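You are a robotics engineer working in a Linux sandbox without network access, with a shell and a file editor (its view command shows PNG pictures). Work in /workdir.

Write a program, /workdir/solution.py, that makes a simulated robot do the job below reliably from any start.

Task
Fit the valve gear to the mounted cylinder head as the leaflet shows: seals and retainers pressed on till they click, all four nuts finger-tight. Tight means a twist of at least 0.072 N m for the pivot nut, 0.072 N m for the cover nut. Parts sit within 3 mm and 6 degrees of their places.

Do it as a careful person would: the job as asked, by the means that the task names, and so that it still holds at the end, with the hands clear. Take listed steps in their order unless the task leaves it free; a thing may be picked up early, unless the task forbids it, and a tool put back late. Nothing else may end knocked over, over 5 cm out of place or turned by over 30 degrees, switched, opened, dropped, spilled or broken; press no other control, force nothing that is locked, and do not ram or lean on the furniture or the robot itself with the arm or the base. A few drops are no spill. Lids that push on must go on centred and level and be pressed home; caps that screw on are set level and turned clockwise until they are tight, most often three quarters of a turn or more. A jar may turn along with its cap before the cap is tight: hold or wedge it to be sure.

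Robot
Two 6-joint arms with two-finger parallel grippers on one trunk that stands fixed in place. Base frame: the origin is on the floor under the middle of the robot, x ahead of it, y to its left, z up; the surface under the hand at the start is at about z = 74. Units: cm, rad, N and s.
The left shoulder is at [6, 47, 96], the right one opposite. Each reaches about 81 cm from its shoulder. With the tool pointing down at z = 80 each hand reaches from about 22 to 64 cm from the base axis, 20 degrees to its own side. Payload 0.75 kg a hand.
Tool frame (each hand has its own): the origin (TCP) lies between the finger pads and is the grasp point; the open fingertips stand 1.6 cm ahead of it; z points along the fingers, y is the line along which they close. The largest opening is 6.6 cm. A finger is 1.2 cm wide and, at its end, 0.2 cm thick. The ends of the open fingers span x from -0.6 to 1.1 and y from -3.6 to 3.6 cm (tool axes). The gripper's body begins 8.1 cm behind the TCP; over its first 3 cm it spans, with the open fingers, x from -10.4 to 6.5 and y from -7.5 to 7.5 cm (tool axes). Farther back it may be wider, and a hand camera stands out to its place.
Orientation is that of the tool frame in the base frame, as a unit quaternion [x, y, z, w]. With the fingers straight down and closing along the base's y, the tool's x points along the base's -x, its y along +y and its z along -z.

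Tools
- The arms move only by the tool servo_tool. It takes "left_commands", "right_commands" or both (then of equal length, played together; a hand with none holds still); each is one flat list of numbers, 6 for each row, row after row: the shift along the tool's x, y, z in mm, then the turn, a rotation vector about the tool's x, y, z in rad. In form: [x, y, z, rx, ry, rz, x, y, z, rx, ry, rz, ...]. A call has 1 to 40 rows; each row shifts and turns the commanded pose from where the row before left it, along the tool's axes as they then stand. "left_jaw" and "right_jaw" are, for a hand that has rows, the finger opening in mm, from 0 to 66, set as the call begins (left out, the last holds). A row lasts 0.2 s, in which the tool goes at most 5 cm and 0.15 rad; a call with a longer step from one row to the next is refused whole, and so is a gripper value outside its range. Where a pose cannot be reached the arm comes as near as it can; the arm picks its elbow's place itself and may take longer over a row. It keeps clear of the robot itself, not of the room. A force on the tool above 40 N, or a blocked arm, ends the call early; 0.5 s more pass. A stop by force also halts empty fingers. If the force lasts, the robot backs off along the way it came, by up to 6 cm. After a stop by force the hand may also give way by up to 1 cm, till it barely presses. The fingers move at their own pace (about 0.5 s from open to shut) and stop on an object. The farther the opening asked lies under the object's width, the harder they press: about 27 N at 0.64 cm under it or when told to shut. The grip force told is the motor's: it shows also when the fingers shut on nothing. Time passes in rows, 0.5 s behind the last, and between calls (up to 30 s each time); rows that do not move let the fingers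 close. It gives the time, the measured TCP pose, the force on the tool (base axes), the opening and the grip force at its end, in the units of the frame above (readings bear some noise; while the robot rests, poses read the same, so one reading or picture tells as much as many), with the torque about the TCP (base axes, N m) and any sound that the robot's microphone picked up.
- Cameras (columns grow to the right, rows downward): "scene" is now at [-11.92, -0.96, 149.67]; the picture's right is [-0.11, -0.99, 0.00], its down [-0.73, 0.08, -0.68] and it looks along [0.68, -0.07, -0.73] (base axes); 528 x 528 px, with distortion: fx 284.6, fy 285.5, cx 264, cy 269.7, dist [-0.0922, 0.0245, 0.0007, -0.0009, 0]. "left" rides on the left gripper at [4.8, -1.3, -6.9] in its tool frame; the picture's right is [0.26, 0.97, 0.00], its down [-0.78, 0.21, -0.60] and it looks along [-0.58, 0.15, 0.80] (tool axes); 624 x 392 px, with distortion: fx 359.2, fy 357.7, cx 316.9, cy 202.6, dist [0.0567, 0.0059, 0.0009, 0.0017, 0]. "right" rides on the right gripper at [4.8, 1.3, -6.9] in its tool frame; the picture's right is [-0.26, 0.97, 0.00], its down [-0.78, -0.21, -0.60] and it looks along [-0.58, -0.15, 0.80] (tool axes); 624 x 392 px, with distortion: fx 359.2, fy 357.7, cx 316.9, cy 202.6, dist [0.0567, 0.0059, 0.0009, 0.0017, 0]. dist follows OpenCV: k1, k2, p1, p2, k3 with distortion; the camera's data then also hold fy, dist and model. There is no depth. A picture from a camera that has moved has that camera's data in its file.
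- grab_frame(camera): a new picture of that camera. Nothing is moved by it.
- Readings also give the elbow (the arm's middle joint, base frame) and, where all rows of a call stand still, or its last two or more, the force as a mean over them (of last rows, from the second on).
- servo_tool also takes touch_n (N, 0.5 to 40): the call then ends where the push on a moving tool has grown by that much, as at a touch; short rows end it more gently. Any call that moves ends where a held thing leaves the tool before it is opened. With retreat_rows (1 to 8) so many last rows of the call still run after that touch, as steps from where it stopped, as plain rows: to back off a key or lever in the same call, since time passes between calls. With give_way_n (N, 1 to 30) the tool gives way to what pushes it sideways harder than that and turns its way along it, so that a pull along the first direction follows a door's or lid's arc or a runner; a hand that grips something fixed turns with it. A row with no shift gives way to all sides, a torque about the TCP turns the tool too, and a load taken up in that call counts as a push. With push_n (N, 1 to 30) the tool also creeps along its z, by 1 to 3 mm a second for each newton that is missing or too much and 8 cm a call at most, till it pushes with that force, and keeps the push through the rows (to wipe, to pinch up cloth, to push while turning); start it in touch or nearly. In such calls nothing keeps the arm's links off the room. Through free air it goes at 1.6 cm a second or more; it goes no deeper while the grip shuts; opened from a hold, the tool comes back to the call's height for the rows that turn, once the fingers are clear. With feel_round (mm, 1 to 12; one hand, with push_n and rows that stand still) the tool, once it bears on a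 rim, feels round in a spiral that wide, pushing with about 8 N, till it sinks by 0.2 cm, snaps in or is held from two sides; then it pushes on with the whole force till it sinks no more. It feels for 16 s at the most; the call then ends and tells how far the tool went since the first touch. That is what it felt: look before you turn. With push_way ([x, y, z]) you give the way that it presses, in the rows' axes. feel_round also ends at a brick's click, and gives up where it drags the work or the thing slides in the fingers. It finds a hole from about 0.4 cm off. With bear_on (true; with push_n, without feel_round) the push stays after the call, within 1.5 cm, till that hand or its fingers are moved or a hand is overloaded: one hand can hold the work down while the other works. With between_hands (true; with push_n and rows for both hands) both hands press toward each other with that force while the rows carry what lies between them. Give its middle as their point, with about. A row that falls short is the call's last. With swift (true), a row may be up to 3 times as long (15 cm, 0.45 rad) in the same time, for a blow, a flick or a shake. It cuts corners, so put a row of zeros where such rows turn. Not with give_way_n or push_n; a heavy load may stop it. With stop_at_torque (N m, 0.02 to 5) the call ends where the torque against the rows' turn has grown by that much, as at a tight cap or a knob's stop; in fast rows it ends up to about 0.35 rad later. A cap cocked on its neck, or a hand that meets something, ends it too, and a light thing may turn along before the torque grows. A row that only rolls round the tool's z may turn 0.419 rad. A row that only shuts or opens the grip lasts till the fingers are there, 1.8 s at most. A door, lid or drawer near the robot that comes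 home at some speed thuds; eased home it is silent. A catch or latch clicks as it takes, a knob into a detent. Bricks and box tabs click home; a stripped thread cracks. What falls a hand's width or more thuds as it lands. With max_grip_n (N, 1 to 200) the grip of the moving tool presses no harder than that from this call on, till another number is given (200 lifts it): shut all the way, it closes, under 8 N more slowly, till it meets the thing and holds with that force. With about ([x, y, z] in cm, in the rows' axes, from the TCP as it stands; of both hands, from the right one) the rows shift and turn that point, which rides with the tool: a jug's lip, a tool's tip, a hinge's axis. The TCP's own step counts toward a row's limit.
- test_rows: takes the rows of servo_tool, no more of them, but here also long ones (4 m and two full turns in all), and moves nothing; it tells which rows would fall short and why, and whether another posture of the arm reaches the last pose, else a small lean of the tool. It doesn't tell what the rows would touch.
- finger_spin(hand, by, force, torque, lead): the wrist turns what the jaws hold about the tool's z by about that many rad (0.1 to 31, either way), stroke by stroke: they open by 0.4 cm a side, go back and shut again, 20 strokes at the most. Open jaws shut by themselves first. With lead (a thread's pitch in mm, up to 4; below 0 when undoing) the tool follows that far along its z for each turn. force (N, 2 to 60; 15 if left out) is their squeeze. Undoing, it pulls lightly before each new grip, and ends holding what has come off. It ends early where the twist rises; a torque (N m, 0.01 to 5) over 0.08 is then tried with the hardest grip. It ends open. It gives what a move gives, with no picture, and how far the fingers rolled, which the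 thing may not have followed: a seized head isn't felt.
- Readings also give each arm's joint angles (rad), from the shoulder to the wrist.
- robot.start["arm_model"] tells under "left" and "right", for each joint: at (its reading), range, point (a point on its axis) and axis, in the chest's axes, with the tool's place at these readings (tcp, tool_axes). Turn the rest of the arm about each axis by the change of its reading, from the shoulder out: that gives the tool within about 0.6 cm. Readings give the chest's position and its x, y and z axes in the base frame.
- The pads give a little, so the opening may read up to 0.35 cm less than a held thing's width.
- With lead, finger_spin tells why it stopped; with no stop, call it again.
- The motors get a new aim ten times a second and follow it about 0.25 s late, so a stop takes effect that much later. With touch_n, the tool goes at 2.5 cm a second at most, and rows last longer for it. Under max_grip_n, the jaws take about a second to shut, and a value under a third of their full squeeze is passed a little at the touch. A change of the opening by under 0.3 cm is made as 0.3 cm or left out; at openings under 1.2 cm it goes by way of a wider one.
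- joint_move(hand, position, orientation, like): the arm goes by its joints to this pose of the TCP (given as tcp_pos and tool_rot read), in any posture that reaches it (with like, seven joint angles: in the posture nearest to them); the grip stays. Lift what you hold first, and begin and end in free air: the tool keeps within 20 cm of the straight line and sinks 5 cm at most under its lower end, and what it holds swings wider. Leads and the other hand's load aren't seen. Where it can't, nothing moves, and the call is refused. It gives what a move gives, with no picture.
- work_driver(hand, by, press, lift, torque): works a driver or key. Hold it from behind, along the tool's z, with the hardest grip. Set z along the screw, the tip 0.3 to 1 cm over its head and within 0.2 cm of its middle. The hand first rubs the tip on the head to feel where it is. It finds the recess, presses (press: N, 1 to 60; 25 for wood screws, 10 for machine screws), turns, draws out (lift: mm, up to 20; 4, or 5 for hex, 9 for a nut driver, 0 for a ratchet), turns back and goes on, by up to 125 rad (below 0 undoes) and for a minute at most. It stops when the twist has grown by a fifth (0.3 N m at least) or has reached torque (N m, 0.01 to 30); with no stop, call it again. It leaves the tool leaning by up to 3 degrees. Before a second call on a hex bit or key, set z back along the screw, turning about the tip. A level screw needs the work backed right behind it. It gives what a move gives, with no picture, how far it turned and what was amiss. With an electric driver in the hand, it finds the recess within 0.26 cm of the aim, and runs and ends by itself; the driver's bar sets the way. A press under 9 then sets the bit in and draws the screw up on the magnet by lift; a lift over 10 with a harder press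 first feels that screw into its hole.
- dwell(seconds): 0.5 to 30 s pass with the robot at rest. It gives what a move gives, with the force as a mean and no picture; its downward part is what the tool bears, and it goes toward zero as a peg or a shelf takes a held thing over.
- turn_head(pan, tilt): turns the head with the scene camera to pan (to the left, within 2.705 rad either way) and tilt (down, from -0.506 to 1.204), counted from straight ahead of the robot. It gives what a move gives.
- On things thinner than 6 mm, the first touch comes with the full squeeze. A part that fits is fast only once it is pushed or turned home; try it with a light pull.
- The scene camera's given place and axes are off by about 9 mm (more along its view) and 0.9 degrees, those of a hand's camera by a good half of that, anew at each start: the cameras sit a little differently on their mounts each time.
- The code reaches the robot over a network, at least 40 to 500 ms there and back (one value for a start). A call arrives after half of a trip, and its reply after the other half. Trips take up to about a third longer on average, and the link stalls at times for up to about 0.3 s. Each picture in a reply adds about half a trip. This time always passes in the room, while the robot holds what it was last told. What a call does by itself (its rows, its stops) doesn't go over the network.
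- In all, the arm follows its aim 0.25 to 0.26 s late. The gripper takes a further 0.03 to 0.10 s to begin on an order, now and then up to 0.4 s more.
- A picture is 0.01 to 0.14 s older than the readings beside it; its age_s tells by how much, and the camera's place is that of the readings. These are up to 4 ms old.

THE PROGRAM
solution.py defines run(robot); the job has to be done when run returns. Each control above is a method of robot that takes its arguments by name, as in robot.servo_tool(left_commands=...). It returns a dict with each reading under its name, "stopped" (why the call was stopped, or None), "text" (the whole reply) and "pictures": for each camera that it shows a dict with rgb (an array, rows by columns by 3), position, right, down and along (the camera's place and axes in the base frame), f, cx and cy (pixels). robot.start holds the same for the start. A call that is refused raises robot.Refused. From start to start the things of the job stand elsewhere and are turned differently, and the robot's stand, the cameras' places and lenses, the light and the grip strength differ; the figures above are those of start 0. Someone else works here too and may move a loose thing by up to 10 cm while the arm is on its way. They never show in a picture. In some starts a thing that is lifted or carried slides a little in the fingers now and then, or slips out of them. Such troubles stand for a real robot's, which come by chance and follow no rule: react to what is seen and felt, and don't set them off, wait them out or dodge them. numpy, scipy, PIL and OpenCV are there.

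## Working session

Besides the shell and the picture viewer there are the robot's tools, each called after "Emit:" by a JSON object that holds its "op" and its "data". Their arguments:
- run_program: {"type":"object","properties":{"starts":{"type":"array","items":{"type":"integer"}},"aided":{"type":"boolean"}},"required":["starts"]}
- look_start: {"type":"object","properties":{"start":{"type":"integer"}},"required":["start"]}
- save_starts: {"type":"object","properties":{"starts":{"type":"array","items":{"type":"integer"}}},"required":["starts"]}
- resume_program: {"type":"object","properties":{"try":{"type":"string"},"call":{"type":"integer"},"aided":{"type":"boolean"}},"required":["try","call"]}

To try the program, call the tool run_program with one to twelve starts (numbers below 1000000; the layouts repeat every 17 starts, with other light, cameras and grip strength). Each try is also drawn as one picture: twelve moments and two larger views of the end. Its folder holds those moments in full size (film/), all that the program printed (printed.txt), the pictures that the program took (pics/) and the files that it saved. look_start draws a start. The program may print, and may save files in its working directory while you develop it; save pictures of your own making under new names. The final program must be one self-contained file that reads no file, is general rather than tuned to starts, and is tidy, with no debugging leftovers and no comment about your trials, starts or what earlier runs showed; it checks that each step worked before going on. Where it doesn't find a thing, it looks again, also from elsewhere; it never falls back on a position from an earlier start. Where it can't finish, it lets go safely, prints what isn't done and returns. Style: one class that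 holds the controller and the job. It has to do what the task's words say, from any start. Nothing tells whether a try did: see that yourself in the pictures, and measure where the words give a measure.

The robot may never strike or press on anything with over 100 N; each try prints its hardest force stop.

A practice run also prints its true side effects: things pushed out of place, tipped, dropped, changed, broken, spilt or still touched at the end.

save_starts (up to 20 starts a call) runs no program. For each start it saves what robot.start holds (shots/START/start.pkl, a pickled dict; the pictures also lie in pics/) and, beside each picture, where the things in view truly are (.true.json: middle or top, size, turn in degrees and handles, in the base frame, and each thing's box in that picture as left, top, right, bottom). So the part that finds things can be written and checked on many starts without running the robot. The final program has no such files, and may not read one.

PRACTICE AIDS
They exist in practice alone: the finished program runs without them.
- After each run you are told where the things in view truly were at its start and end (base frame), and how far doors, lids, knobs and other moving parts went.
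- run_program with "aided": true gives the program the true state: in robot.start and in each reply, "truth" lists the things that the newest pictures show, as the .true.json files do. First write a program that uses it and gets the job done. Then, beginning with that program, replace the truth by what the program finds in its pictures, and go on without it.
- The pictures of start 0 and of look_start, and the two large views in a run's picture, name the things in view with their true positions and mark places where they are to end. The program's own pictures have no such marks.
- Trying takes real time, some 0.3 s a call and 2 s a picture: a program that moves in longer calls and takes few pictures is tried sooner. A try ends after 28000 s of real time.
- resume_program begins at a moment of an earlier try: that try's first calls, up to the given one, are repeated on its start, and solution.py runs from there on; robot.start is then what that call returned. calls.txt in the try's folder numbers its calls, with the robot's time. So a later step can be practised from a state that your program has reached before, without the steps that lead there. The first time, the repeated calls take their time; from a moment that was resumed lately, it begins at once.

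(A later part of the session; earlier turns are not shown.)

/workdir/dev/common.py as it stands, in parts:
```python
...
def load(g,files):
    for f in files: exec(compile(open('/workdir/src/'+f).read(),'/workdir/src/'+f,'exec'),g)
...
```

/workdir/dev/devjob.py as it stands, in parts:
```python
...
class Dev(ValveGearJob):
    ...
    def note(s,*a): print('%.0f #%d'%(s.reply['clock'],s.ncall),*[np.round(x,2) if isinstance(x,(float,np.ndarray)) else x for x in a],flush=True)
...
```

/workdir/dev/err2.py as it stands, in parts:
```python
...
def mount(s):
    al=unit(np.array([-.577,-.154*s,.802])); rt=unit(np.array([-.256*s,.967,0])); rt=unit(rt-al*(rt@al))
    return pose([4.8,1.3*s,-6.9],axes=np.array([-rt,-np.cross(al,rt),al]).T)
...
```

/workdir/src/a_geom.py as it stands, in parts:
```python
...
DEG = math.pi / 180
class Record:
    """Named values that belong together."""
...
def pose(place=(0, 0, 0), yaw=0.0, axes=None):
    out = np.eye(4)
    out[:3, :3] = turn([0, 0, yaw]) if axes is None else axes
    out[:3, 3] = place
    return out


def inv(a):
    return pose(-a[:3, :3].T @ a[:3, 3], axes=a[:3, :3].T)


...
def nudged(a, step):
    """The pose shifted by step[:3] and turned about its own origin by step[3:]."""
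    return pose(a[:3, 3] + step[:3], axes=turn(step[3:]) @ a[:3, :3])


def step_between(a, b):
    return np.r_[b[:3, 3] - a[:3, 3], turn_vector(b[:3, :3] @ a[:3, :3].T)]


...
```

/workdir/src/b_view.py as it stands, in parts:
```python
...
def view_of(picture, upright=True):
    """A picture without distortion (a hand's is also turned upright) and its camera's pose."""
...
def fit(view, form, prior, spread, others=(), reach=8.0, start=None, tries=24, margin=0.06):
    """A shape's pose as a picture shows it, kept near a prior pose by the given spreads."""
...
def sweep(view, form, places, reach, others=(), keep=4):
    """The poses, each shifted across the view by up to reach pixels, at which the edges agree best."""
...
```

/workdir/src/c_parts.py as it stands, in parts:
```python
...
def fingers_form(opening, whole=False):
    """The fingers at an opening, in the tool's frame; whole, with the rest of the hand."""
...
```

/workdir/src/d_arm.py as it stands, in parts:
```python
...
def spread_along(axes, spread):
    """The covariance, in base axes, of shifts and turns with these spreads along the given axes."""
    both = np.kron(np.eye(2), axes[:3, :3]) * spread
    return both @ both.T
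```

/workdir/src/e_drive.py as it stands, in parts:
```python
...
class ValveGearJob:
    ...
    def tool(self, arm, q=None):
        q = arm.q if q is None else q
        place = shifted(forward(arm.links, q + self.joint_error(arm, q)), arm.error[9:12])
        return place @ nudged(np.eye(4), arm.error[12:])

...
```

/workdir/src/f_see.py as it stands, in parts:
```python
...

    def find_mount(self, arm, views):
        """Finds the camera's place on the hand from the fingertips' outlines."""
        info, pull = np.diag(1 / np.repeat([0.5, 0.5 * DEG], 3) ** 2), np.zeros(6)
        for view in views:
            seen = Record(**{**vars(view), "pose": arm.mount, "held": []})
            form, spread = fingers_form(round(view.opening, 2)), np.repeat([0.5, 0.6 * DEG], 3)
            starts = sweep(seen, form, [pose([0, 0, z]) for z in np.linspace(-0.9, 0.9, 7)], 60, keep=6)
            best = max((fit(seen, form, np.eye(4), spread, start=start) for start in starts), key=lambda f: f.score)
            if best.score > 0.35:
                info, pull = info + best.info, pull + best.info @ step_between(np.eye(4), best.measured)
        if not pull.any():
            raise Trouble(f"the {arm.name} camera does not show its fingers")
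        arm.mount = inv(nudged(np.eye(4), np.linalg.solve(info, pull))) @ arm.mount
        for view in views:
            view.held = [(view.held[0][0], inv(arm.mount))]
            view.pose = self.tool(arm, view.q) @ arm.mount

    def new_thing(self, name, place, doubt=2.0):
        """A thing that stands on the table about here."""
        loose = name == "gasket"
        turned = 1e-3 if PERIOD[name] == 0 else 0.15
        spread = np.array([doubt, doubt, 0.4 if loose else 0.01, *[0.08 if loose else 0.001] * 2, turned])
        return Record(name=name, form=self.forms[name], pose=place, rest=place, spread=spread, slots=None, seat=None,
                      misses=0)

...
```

View /workdir/dev/a.png

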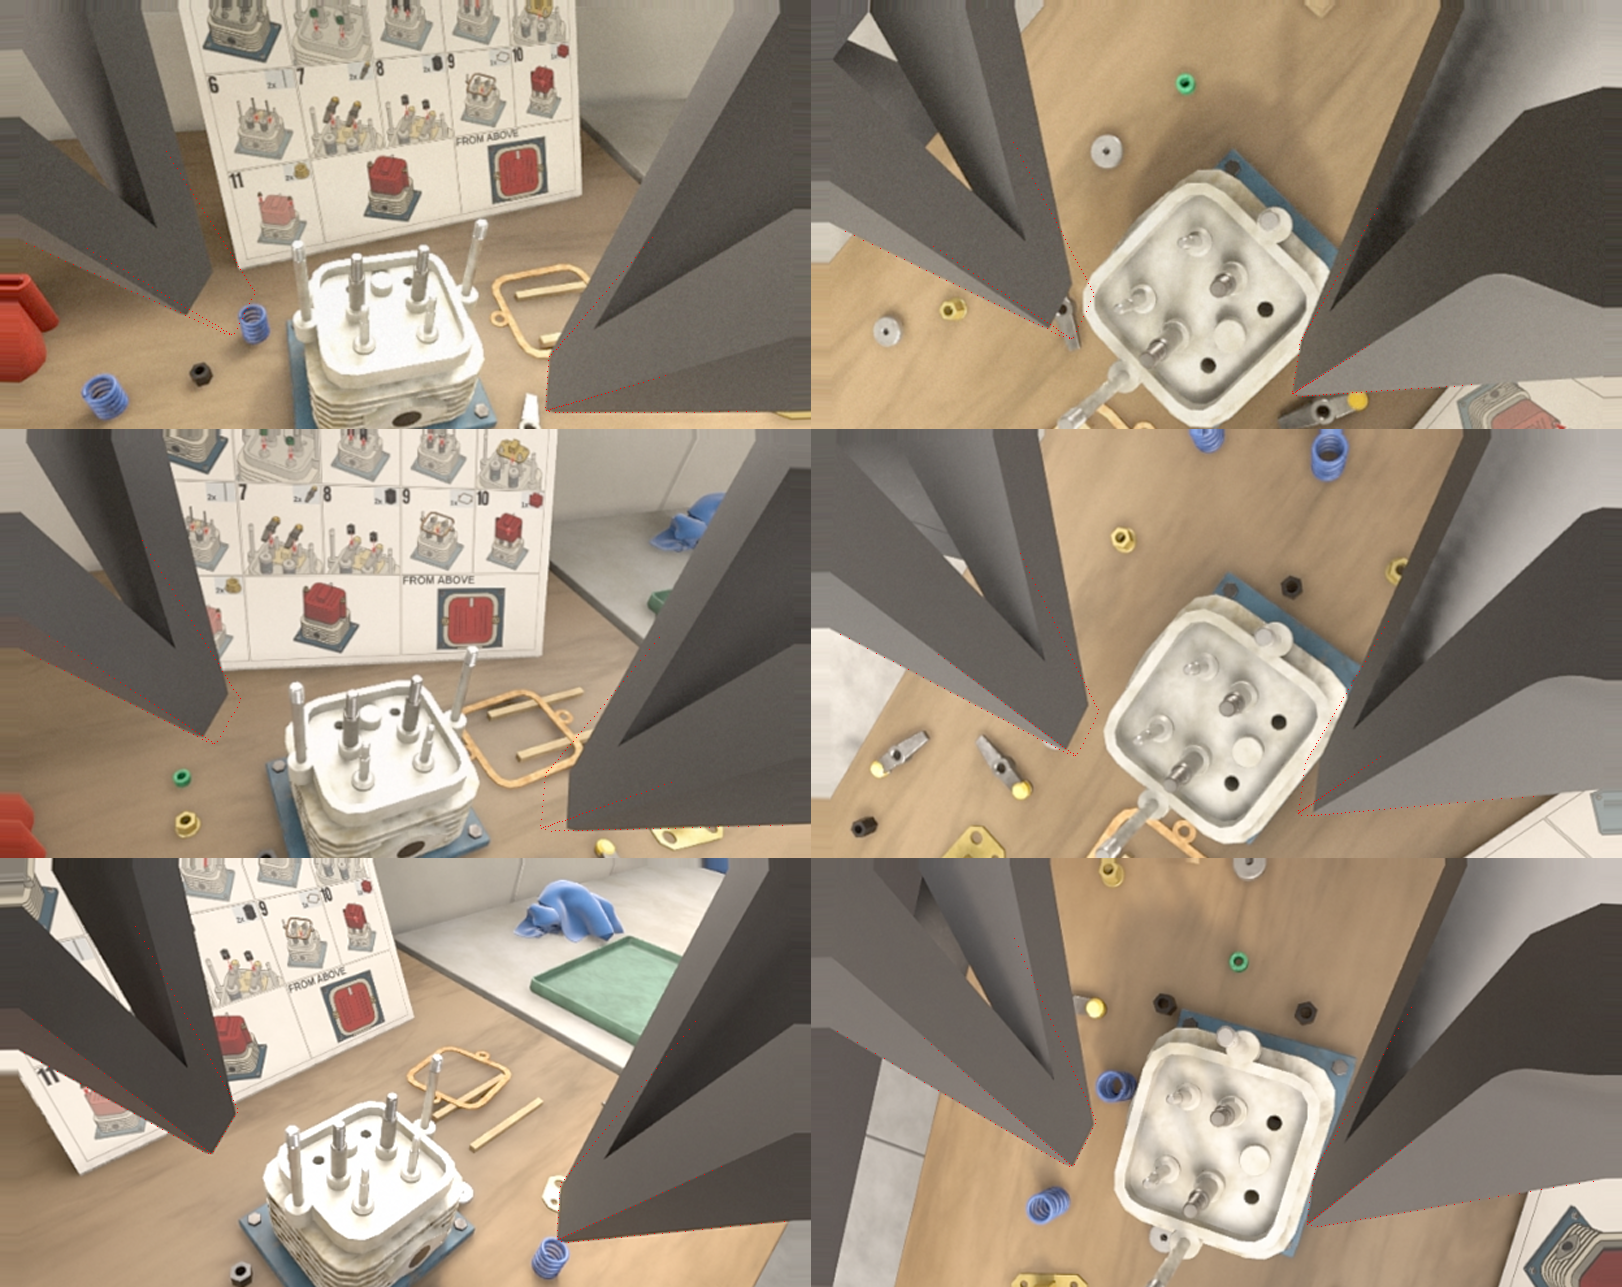

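```bash
cd /workdir && python - <<'E'
p='src/f_see.py'; s=open(p).read()
a=s.index('    def find_mount'); b=s.index('    def new_thing')
s=s[:a]+'''    def find_mount(self, arm, views):
        """Finds the camera's place on the hand from the fingertips' outlines; tells whether they fit."""
        cover = spread_along(arm.mount, [0.7, 0.7, 1.2, *[0.6 * DEG] * 3])
        places = [pose(arm.mount[:3, 2] * shift) for shift in np.linspace(-2.2, 2.2, 19)]
        shown = [(Record(**{**vars(view), "pose": arm.mount, "held": []}), fingers_form(round(view.opening, 2)))
                 for view in views]
        starts = [fit(view, form, np.eye(4), cover, start=start).pose
                  for view, form in shown for start in sweep(view, form, places, 90, keep=4)]
        fits = max(([fit(view, form, np.eye(4), cover, reach=5, start=start) for view, form in shown] for start in starts),
                   key=lambda row: sum(f.score for f in row))
        self.note("fingers", np.array([f.score for f in fits]), np.array([f.pose[2, 3] for f in fits]))
        if np.mean([f.score for f in fits]) < 0.55:
            return False
        info = np.linalg.inv(cover) + sum(f.info for f in fits)
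        step = np.linalg.solve(info, sum(f.info @ step_between(np.eye(4), f.measured) for f in fits))
        arm.mount = inv(nudged(np.eye(4), step)) @ arm.mount
        for view in views:
            view.held = [(view.held[0][0], inv(arm.mount))]
            view.pose = self.tool(arm, view.q) @ arm.mount
        return True

'''+s[b:]
open(p,'w').write(s)
E
cat > dev/mt2.py <<'E'
exec(open('/workdir/dev/devjob.py').read())
Dev.note=lambda s,*a: print(*a,end=' ')
for k in (0,1,3,5,8,10):
  for a,ids in enumerate(((1,2,3,4),(5,6,7,8))):
    J=Dev(Record(start=pickle.load(open(f'/workdir/shots/{k}/start.pkl','rb')))); arm=J.arms[a]; views=[]
    for i in ids:
        d=pickle.load(open(f'/workdir/runs/014_start{k}/v{i:03d}.pkl','rb')); v=view_of(d['picture']); v.opening=d['opening']; v.q=d['q']; v.held=[(None,None)]; views.append(v)
    t=time.time(); m=arm.mount; J.find_mount(arm,views); print(k,arm.name,arm.mount[:3,3],np.degrees(step_between(m,arm.mount)[3:]),'%.1fs'%(time.time()-t))
E
python dev/mt2.py; grep -A14 "PLAN pivot" runs/014_start10/printed.txt | head -18 | cut -c1-170; grep -B3 -A3 -E "missing|moved" runs/014_start10/printed.txt | head -16 | cut -c1-140
```

```text
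fingers [0.67 0.64 0.71 0.69] [0.18 0.16 0.16 0.19] 0 left [ 4.36 -1.38 -7.05] [ 0.2  -0.53  0.08] 1.6s
fingers [0.67 0.69 0.7  0.71] [0.19 0.21 0.2  0.21] 0 right [ 4.87  1.07 -7.16] [-0.86 -0.19  0.49] 1.6s
fingers [0.69 0.74 0.69 0.66] [-0.72 -0.48 -0.71 -0.72] 1 left [ 3.62 -1.59 -6.17] [ 0.01 -0.66 -0.38] 1.5s
fingers [0.73 0.72 0.66 0.7 ] [-0.31 -0.29 -0.23 -0.31] 1 right [ 4.34  1.19 -6.66] [-0.53 -0.59  0.12] 1.6s
fingers [0.59 0.71 0.67 0.68] [-0.86 -0.84 -0.86 -0.86] 3 left [ 3.79 -1.28 -6.03] [ 0.08 -0.5   0.05] 1.6s
fingers [0.74 0.69 0.73 0.77] [0.29 0.31 0.3  0.29] 3 right [ 4.58  1.14 -7.23] [ 0.23 -0.49 -0.16] 1.7s
fingers [0.73 0.73 0.72 0.69] [-0.6  -0.58 -0.59 -0.6 ] 5 left [ 4.25 -1.39 -6.24] [ 0.09 -1.18 -0.05] 1.7s
fingers [0.69 0.7  0.68 0.75] [0.09 0.31 0.09 0.09] 5 right [ 4.93  1.34 -7.03] [-0.1  -0.4  -0.15] 1.8s
fingers [0.69 0.69 0.69 0.65] [0.28 0.53 0.39 0.53] 8 left [ 4.3  -1.33 -7.24] [-0.13 -0.54  0.3 ] 1.7s
fingers [0.74 0.68 0.73 0.75] [-0.16 -0.12 -0.16 -0.16] 8 right [ 4.25  1.09 -6.77] [-0.47 -0.65  0.3 ] 1.7s
fingers [0.74 0.72 0.69 0.74] [1.12 1.13 1.14 1.15] 10 left [ 5.62 -1.29 -7.71] [ 0.59 -0.39  0.18] 1.7s
fingers [0.74 0.7  0.71 0.74] [0.08 0.11 0.08 0.08] 10 right [ 4.8   1.19 -7.01] [-0.45 -0.47  0.01] 1.7s
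654 #439 PLAN pivot nut [54.22 13.42] left t5 A c4.2 at[0. 0.] h-23>105 STAGE [38.14 12.  ]
666 #442   v103 pivot nut score 0.90 len 62 sur 0.5 mm [-1.7 -0.8 -0.5] deg [-1.2 -1.1 -0.3]
668 #444   v104 pivot nut score 0.87 len 87 sur 1.2 mm [ 0.8 -0.5  0.1] deg [-1.1 -0.5 -0.4]
678 #452 gripped pivot nut 1.23 33.3
680 #453   !! servo_tool ['stopped in row 5 (left hand): the held thing left the tool; the commanded pose is now the measured one']
686 #456   v105 pivot nut score 0.05 len 63 sur 0.7 mm [-0.   0.6 -0.1] deg [ 0.3  0.  -0. ]
686 #456   v105 pivot nut score 0.56 len 12 sur 3.2 mm [-1.8  5.9 10.1] deg [-3.6 -0.8 -0.1]
691 #459   !! servo_tool ['stopped in row 1 (left hand): the force on the tool passed its limit at 40 N (the readings are from after the stop); the commanded pose is now 
693 #460 PLAN pivot nut [38.14 12.  ] right t30 B c1.2 at[0. 0.] h45>80 
705 #464   v106 pivot nut score 0.07 len 63 sur 2.6 mm [14.5  5.9  0.3] deg [-1.1 -0.6  3. ]
705 #464 missing
705 #464 PLAN pivot nut [38.14 12.  ] right t30 B c1.2 at[0. 0.] h45>80 
707 #466   v107 pivot nut score 0.08 len 61 sur 3.2 mm [18.7 -6.6  2.2] deg [ 0.4  0.7 -5.7]
707 #466 missing
707 #466 PLAN pivot nut [38.14 12.  ] right t30 B c1.2 at[0. 0.] h45>80 
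708 #468   v108 pivot nut score 0.05 len 46 sur 3.1 mm [  4.2 -18.1   1.5] deg [-0.2 -0.8  9.1]
708 #468 missing
708 #468 PLAN pivot nut [38.14 12.  ] right t30 B c1.2 at[0. 0.] h45>80 
483 #325 CHECKPOINT 08 call 325
483 #325 PLAN rod [45.61 11.74] right t35 B c2.7 at[0. 0.] h70>70 
486 #327   v75 rod score 0.38 len 20 sur 2.6 mm [  4.5 -25.1   0.2] deg [ 0.9 -0.5 -0.1]
486 #327 missing
486 #327 PLAN rod [45.61 11.74] right t35 B c2.7 at[0. 0.] h70>70 
488 #329   v76 rod score 0.85 len 34 sur 1.9 mm [-3.  -1.2  0.2] deg [ 0.4 -2.   0. ]
490 #331   v77 rod score 0.77 len 35 sur 1.9 mm [-0.6  0.1  0.1] deg [ 0.5 -1.5 -0. ]
--
536 #362 CHECKPOINT 09 call 362
536 #362 PLAN rocker [39.29  4.56] left t0 A c3.4 at[0. 0.] h-169>45 STAGE [36.78 10.  ]
549 #365   v84 rocker score 0.67 len 149 sur 2.2 mm [-16.1   3.1  -2.9] deg [ 0.4 -0.8 -0.2]
549 #365 moved
549 #365 PLAN rocker [37.66  4.98] left t0 B c3.4 at[0. 0.] h11>-135 STAGE [36.71 10.  ]
551 #367   v85 rocker score 0.69 len 164 sur 1.2 mm [-0.6  0.1 -1.1] deg [-0.7 -0.8  0.1]
554 #369   v86 rocker score 0.66 len 219 sur 2.1 mm [-1.3 -0.9 -1.6] deg [-0.4  0.5 -0.3]
--
```

View /workdir/runs/014_start8/film.png

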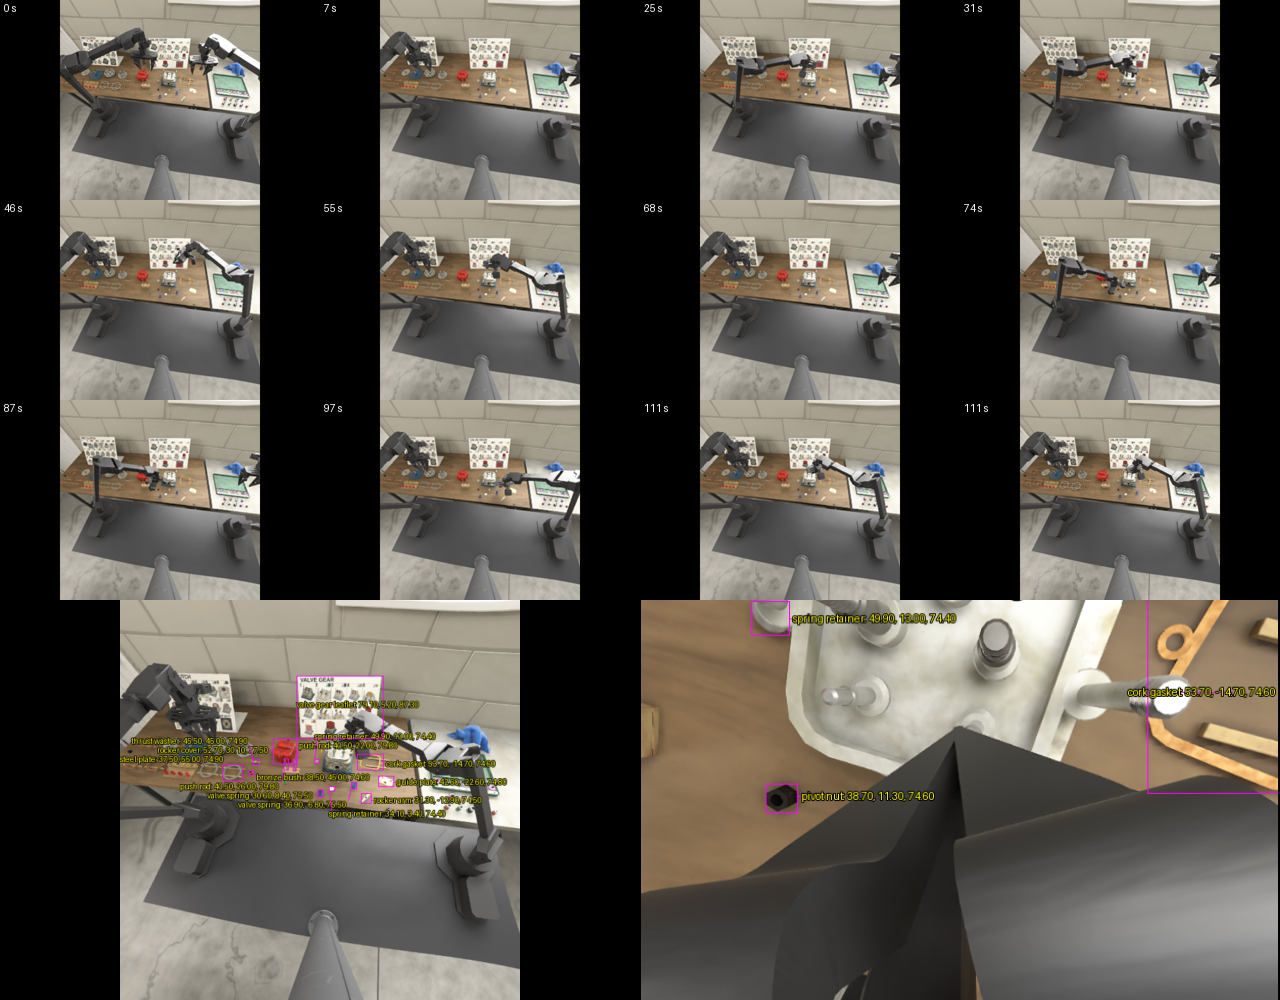

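```bash
cd /workdir; wc -l src/*.py dev/*.py; cat src/a_geom.py src/b_view.py
```

```text
   191 src/a_geom.py
   163 src/b_view.py
   152 src/c_parts.py
    87 src/d_arm.py
   213 src/e_drive.py
   132 src/f_see.py
   250 src/g_plan.py
   271 src/h_act.py
    18 dev/an1.py
    18 dev/an_fric.py
    21 dev/an_fric2.py
    15 dev/an_fric3.py
    19 dev/an_fric4.py
    39 dev/ba0.py
    24 dev/common.py
    80 dev/devjob.py
    12 dev/err1.py
    41 dev/err2.py
    20 dev/exp1.py
    32 dev/exp2.py
    29 dev/exp3.py
    20 dev/exp4.py
    30 dev/exp5.py
    32 dev/exp_fric.py
    31 dev/exp_press.py
    42 dev/fingfit.py
    10 dev/gripview.py
    42 dev/headfit.py
     9 dev/headfit2.py
    19 dev/k1.py
    16 dev/k2.py
    25 dev/kin.py
    47 dev/lib0.py
    13 dev/mont.py
    14 dev/ms.py
    12 dev/mt1.py
     8 dev/mt2.py
    55 dev/partfit.py
    36 dev/pfit.py
    41 dev/plantest.py
  2329 total
import functools
import itertools
import math

import cv2
import numpy as np
from scipy.spatial.transform import Rotation

TABLE = 74.0
UP = np.array([0.0, 0.0, 1.0])
DEG = math.pi / 180


class Record:
    """Named values that belong together."""

    def __init__(self, **values):
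        vars(self).update(values)


# ------------------------------------------------------------------------------- poses

def turn(vector):
    return cv2.Rodrigues(np.asarray(vector, float))[0]


def turn_vector(matrix):
    return Rotation.from_matrix(matrix[:3, :3]).as_rotvec()


def pose(place=(0, 0, 0), yaw=0.0, axes=None):
    out = np.eye(4)
    out[:3, :3] = turn([0, 0, yaw]) if axes is None else axes
    out[:3, 3] = place
    return out


def inv(a):
    return pose(-a[:3, :3].T @ a[:3, 3], axes=a[:3, :3].T)


def apply(a, points):
    return np.asarray(points, float) @ a[:3, :3].T + a[:3, 3]


def shifted(a, shift):
    return pose(a[:3, 3] + shift, axes=a[:3, :3])


def nudged(a, step):
    """The pose shifted by step[:3] and turned about its own origin by step[3:]."""
    return pose(a[:3, 3] + step[:3], axes=turn(step[3:]) @ a[:3, :3])


def step_between(a, b):
    return np.r_[b[:3, 3] - a[:3, 3], turn_vector(b[:3, :3] @ a[:3, :3].T)]


def blend(a, b, share):
    return nudged(a, step_between(a, b) * share)


def yaw_of(a):
    return math.atan2(a[1, 0] - a[0, 1], a[0, 0] + a[1, 1])


def lean_of(a):
    return math.acos(min(1.0, max(-1.0, a[2, 2])))


def wrap(angle, period=2 * math.pi):
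    return (angle + period / 2) % period - period / 2


def unit(v):
    return v / np.maximum(np.linalg.norm(v, axis=-1, keepdims=True), 1e-12)


def norm(v):
    return float(np.linalg.norm(v))


def level(yaw):
    return np.array([math.cos(yaw), math.sin(yaw), 0.0])


def bearing(v):
    return math.atan2(v[1], v[0])


# ------------------------------------------------------------------------------ shapes

def solid(low, high, holes=(), edges="lhs"):
    """The convex hull of two rings of corners, less its holes; low, high and side edges may be looked for."""
    low, high = np.array(low, float), np.array(high, float)
    corners = np.vstack([low, high])
    centre, after_low, after_high = corners.mean(0), np.roll(low, -1, 0), np.roll(high, -1, 0)
    normals = np.vstack([np.cross(after_high - low, high - after_low),
                         np.cross(low, after_low).sum(0), np.cross(high, after_high).sum(0)])
    spots = np.vstack([(low + after_high) / 2, low[0], high[0]])
    normals = unit(normals) * np.sign(np.sum(normals * (spots - centre), 1))[:, None]
    return Record(low=low, high=high, holes=list(holes), edges=edges, centre=centre, normals=normals,
                  radius=np.linalg.norm(corners - centre, axis=1).max(), offsets=np.sum(normals * spots, 1))


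def edge_samples(body, gap, edges=None):
    """Rows of (point, step along the edge, the normals of the two faces that meet there)."""
    k, n, low, high, rows = len(body.low), body.normals, body.low, body.high, []
    for i in range(k):
        j = (i + 1) % k
        for key, a, b, other in (("l", low[i], low[j], n[k]), ("h", high[i], high[j], n[k + 1]),
                                 ("s", low[i], high[i], n[i - 1])):
            if key in (edges or body.edges):
                count = int(norm(b - a) / gap + 0.613) or 1
                rows += [np.r_[a + (b - a) * (m + 0.5) / count, (b - a) / count, n[i], other] for m in range(count)]
    return rows + [row for hole in body.holes for row in edge_samples(hole, gap)]


def span(body, eye, rays, grow):
    """Where the rays enter and leave a solid's hull, as shares of their length."""
    room, rate = body.offsets + grow - body.normals @ eye, rays @ body.normals.T
    rate[np.abs(rate) < 1e-9] = 1e-9
    at = room / rate
    return np.where(rate < 0, at, -np.inf).max(1), np.where(rate > 0, at, np.inf).min(1)


def prism(outline, z0, z1, holes=(), edges="lhs", top=None):
    def ring(points, z):
        return np.c_[np.array(points, float), np.full(len(points), z)]
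    cuts = [prism(hole, z0, z1, edges="lh") if isinstance(hole, np.ndarray) else hole for hole in holes]
    return solid(ring(outline, z0), ring(outline if top is None else top, z1), cuts, edges)


def circle(radius, x=0.0, y=0.0, sides=20):
    angles = np.arange(sides) * 2 * math.pi / sides
    return np.c_[x + radius * np.cos(angles), y + radius * np.sin(angles)]


def post(radius, z0, z1, x=0.0, y=0.0, top=None, bore=0.0, edges="lhs"):
    holes = [circle(bore, x, y)] if bore else []
    return prism(circle(radius, x, y), z0, z1, holes, edges, None if top is None else circle(top, x, y))


def rounded(x0, x1, half, radius=0.0, steps=1):
    """The outline of a rectangle from x0 to x1 with its corners cut in so many steps."""
    points = []
    for quarter, (x, y) in enumerate(((x1 - radius, half - radius), (x0 + radius, half - radius),
                                      (x0 + radius, radius - half), (x1 - radius, radius - half))):
        angles = (quarter + np.linspace(0, 1, steps + 1 if radius else 1)) * math.pi / 2
        points += [(x + radius * math.cos(a), y + radius * math.sin(a)) for a in angles]
    return np.array(points)


def shape(solids, gap=0.15):
    """Solids in a frame of their own, with sample points along their edges."""
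    rows = np.array([row for body in solids for row in edge_samples(body, gap)]).reshape(-1, 12)
    corners = np.vstack([np.vstack([body.low, body.high]) for body in solids])
    centre = (corners.min(0) + corners.max(0)) / 2
    return Record(solids=solids, points=rows[:, :3], steps=rows[:, 3:6], first=rows[:, 6:9], second=rows[:, 9:],
                  crease=np.sum(rows[:, 6:9] * rows[:, 9:], 1) < 0.75, corners=corners, centre=centre,
                  radius=np.linalg.norm(corners - centre, axis=1).max())


def hides(form, eye, points, grow=-0.012):
    """Which of the points a shape hides from the eye."""
    rays = points - eye
    hidden, ways = np.zeros(len(points), bool), unit(rays)
    for body in form.solids:
        to = body.centre - eye
        near = np.flatnonzero(~hidden & (to @ to - (ways @ to) ** 2 < (body.radius + abs(grow)) ** 2))
        if len(near):
            enter, leave = span(body, eye, rays[near], grow)
            enter, leave = np.maximum(enter, 0), np.minimum(leave, 1)
            hit = enter < leave
            for hole in body.holes:
                first, last = span(hole, eye, rays[near], -grow)
                hit &= (first > enter + 1e-6) | (last < leave - 1e-6)
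            hidden[near] = hit
    return hidden


def gap_to(form, points, limit=3.0):
    """Roughly how far the nearest of the points lies outside a shape (below zero inside), up to a limit."""
    for body in form.solids:
        near = points[np.sum((points - body.centre) ** 2, 1) < (body.radius + max(limit, 0)) ** 2]
        if len(near):
            out = (near @ body.normals.T - body.offsets).max(1)
            for hole in body.holes:
                out = np.maximum(out, -(near @ hole.normals[:-2].T - hole.offsets[:-2]).max(1))
            limit = min(limit, out.min())
    return limit


# ---------------------------------------------------------------------------- pictures

def view_of(picture, upright=True):
    """A picture without distortion (a hand's is also turned upright) and its camera's pose."""
    rgb = np.asarray(picture["rgb"])
    height, width = rgb.shape[:2]
    f, centre = float(picture["f"]), np.array([picture["cx"], picture["cy"]], float)
    lens = np.array([[f, 0, centre[0]], [0, picture.get("fy", f), centre[1]], [0, 0, 1]])
    plain = np.array([[f, 0, centre[0]], [0, f, centre[1]], [0, 0, 1]])
    maps = cv2.initUndistortRectifyMap(lens, np.array(picture.get("dist", np.zeros(5)), float), None, plain,
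                                       (width, height), cv2.CV_32FC1)
    axes = Rotation.from_matrix(np.array([picture["right"], picture["down"], picture["along"]]).T).as_matrix()
    if upright:
        maps = [np.ascontiguousarray(m[::-1, ::-1]) for m in maps]
        centre, axes = np.array([width - 1, height - 1]) - centre, axes * [-1, -1, 1]
    rgb = cv2.remap(rgb.astype(np.float32), *maps, cv2.INTER_CUBIC, borderMode=cv2.BORDER_REPLICATE).clip(0, 255)
    valid = (maps[0] > 2) & (maps[0] < width - 3) & (maps[1] > 2) & (maps[1] < height - 3)
    place = pose(picture["position"], axes=axes)
    return Record(f=f, centre=centre, size=np.array([width, height]), rgb=rgb, valid=valid, read=place, pose=place,
                  smooth=cv2.GaussianBlur(rgb, (0, 0), 0.6), held=[], slopes=None)


def project(view, points):
    local = apply(inv(view.pose), points)
    return local[..., :2] / np.maximum(local[..., 2:], 0.3) * view.f + view.centre


def rays_of(view, pixels):
    flat = (np.asarray(pixels, float) - view.centre) / view.f
    return np.concatenate([flat, np.ones_like(flat[..., :1])], -1) @ view.pose[:3, :3].T


def on_plane(view, pixels, z):
    rays = rays_of(view, pixels)
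    return view.pose[:3, 3] + rays * ((z - view.pose[2, 3]) / np.minimum(rays[..., 2:], -1e-3))


def colours(view, pixels):
    pixels = np.asarray(pixels, np.float32)
    grid = pixels.reshape(-1, pixels.shape[-2], 2)
    out = cv2.remap(view.smooth, grid[..., 0], grid[..., 1], cv2.INTER_CUBIC, borderMode=cv2.BORDER_REPLICATE)
    return out.reshape(*pixels.shape[:-1], 3)


def sees(view, points, others=(), margin=0.06):
    """Which points lie in the picture, clear of the hand and of the other (shape, pose) pairs."""
    spots = np.round(project(view, points)).astype(int)
    seen = np.all((spots >= 0) & (spots < view.size), -1) & ((points - view.pose[:3, 3]) @ view.pose[:3, 2] > 1)
    seen[seen] = view.valid[spots[seen, 1], spots[seen, 0]]
    blockers = [(form, view.pose @ place, margin) for form, place in view.held]
    for form, place, grow in blockers + [(form, place, -0.012) for form, place in others]:
        back, index = inv(place), np.flatnonzero(seen)
        seen[index] = ~hides(form, apply(back, view.pose[:3, 3]), apply(back, points[index]), grow)
    return seen


def outline(view, form, place, others=(), margin=0.06):
    """The edges of a shape that a view shows, and how they move in it with the shape's pose."""
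    to_eye = apply(inv(place), view.pose[:3, 3]) - form.points
    rim = np.sum(to_eye * form.first, 1) * np.sum(to_eye * form.second, 1) < 0
    index = np.flatnonzero(rim | form.crease)
    index = index[sees(view, apply(place, form.points[index]), [(form, place), *others], margin)]
    points, steps = apply(place, form.points[index]), form.steps[index] @ place[:3, :3].T
    along = project(view, points + steps / 2) - project(view, points - steps / 2)
    weights = np.minimum(np.linalg.norm(along, axis=1) / 4, 1) * np.where(rim[index], 1.0, 0.6)
    normals = unit(along)[:, ::-1] * [1, -1]
    local = apply(inv(view.pose), points)
    rate = np.c_[normals, -np.sum(normals * local[:, :2], 1) / local[:, 2]] * view.f / local[:, 2:]
    rate = rate @ view.pose[:3, :3].T
    return Record(index=index, pixels=project(view, points), along=unit(along), normals=normals, weights=weights,
                  jacobian=np.c_[rate, np.cross(points - place[:3, 3], rate)])


def edges_near(view, edge, reach, keep=5):
    """For each sample of an outline, where the picture has edges along its normal, and how clear they are."""
    offsets = np.arange(-reach - 1, reach + 1.01, 0.5)
    lines = edge.pixels[:, None] + edge.normals[:, None] * offsets[:, None]
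    profile = np.mean([colours(view, lines + edge.along[:, None] * side) for side in (-1.3, 0, 1.3)], 0)
    slope = np.linalg.norm(profile[:, 2:] - profile[:, :-2], axis=2)
    left, mid, right = slope[:, :-2], slope[:, 1:-1], slope[:, 2:]
    clear = mid / (1.6 + 0.03 * profile[:, 2:-2].mean(2))
    clear = np.where((mid > left) & (mid >= right), clear ** 2 / (1 + clear ** 2), 0)
    spots = offsets[2:-2] + 0.25 * ((left - right) / np.minimum(left - 2 * mid + right, -1e-6)).clip(-1, 1)
    best = np.argsort(-mid * (clear > 0), 1)[:, :keep]
    strength = np.take_along_axis(mid, best, 1)
    return (np.take_along_axis(spots, best, 1),
            np.take_along_axis(clear, best, 1) * (strength / np.maximum(strength[:, :1], 1e-6)) ** 0.25)


def match(spots, clear, moved, width):
    """Each sample's share of belief in the edges near it, their mean offset, and its best agreement."""
    belief = clear * np.exp(-0.5 * ((spots - moved[..., None]) / width) ** 2)
    total = belief.sum(-1)
    return total / (total + 0.25), np.sum(belief * spots, -1) / (total + 1e-12), belief.max(-1)


def fit(view, form, prior, spread, others=(), reach=8.0, start=None, tries=24, margin=0.06):
    """A shape's pose as a picture shows it, kept near a prior pose by the given spreads."""
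    spread = np.asarray(spread, float)
    cover = np.diag(spread ** 2) if spread.ndim == 1 else spread
    stiffness, place = np.linalg.inv(cover), prior if start is None else start
    for width_of_search in (reach, min(reach, 4.0), 2.5):
        edge = outline(view, form, place, others, margin)
        length = edge.weights.sum()
        if length < 3:
            return Record(pose=prior, measured=prior, score=0.0, length=0.0, info=np.zeros((6, 6)), surprise=0.0)
        spots, clear = edges_near(view, edge, width_of_search + 1)
        jacobian, home = edge.jacobian, step_between(place, prior)
        weights = edge.weights * min(0.6, 60 / length)
        motion = jacobian.T @ (jacobian * edge.weights[:, None]) / length
        root = np.linalg.cholesky(np.linalg.inv(stiffness + motion * 10 / width_of_search ** 2))
        steps = np.vstack([np.zeros(6), np.random.default_rng(0).normal(size=(tries - 1, 6)) @ root.T])
        for width in np.repeat(np.geomspace(max(width_of_search / 3.5, 0.9), 0.7, 5), 2):
            share, target, _ = match(spots, clear, steps @ jacobian.T, width)
            weighted = jacobian * (share * weights / width ** 2)[..., None]
            info = weighted.transpose(0, 2, 1) @ jacobian
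            pull = np.einsum("hni,hn->hi", weighted, target) + stiffness @ home
            steps = np.linalg.solve(info + stiffness, pull[..., None])[..., 0]
        agree = match(spots, clear, steps @ jacobian.T, 0.9)[2]
        best = np.argmax(agree @ weights - 0.25 * np.sum((steps - home) @ stiffness * (steps - home), 1))
        place, tries = nudged(place, steps[best]), 1
    away = step_between(prior, place)
    unbiased = nudged(place, np.linalg.solve(info[best] + 0.3 * stiffness, stiffness @ away))
    return Record(pose=place, measured=unbiased, score=float(agree[best] @ edge.weights / length), length=length,
                  info=info[best], surprise=math.sqrt(away @ stiffness @ away))


def slopes_of(view):
    """At half size, how clearly the picture has an edge at each pixel, for eight directions."""
    if view.slopes is None:
        across, down = (cv2.Sobel(view.smooth, cv2.CV_32F, *order, scale=1 / 8) for order in ((1, 0), (0, 1)))
        floor, view.slopes = 2.5 + 0.04 * view.smooth.mean(2), []
        for angle in np.arange(8) * math.pi / 8:
            normal = np.sum((across * math.cos(angle) + down * math.sin(angle)) ** 2, 2)
            skew = np.sum((down * math.cos(angle) - across * math.sin(angle)) ** 2, 2)
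            slope = cv2.dilate(normal / (normal + 6 * skew + floor ** 2), np.ones((3, 3)))
            slope = cv2.GaussianBlur(slope, (0, 0), 1.2)
            view.slopes.append(cv2.resize(slope - cv2.blur(slope, (21, 21)) * 0.7, None, fx=0.5, fy=0.5,
                                          interpolation=cv2.INTER_AREA))
    return view.slopes


def sweep(view, form, places, reach, others=(), keep=4):
    """The poses, each shifted across the view by up to reach pixels, at which the edges agree best."""
    half, found, out = int(reach / 2) + 1, [], []
    padded = [np.pad(slope, half + 1) for slope in slopes_of(view)]
    for place in places:
        edge = outline(view, form, place, others)
        total = np.zeros((2 * half + 1, 2 * half + 1), np.float32)
        bins = np.round(np.arctan2(edge.normals[:, 1], edge.normals[:, 0]) * 8 / math.pi).astype(int) % 8
        for (u, v), k, weight in zip(np.round((edge.pixels - 0.5) / 2).astype(int) + 1, bins, edge.weights):
            total += padded[k][v:v + 2 * half + 1, u:u + 2 * half + 1] * weight
        total /= edge.weights.sum() + 5
        peaks = np.argwhere(total == cv2.dilate(total, np.ones((5, 5))))
        for v, u in peaks[np.argsort(-total[peaks[:, 0], peaks[:, 1]])[:2]]:
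            found.append((total[v, u], place, 2.0 * np.array([u - half, v - half])))
    for _, place, shift in sorted(found, key=lambda item: -item[0])[:keep]:
        eye, middle = view.pose[:3, 3], apply(place, form.centre)
        swing = turn(np.cross(unit(middle - eye), unit(rays_of(view, project(view, middle) + shift))))
        out.append(pose(eye - swing @ eye, axes=swing) @ place)
    return out
```

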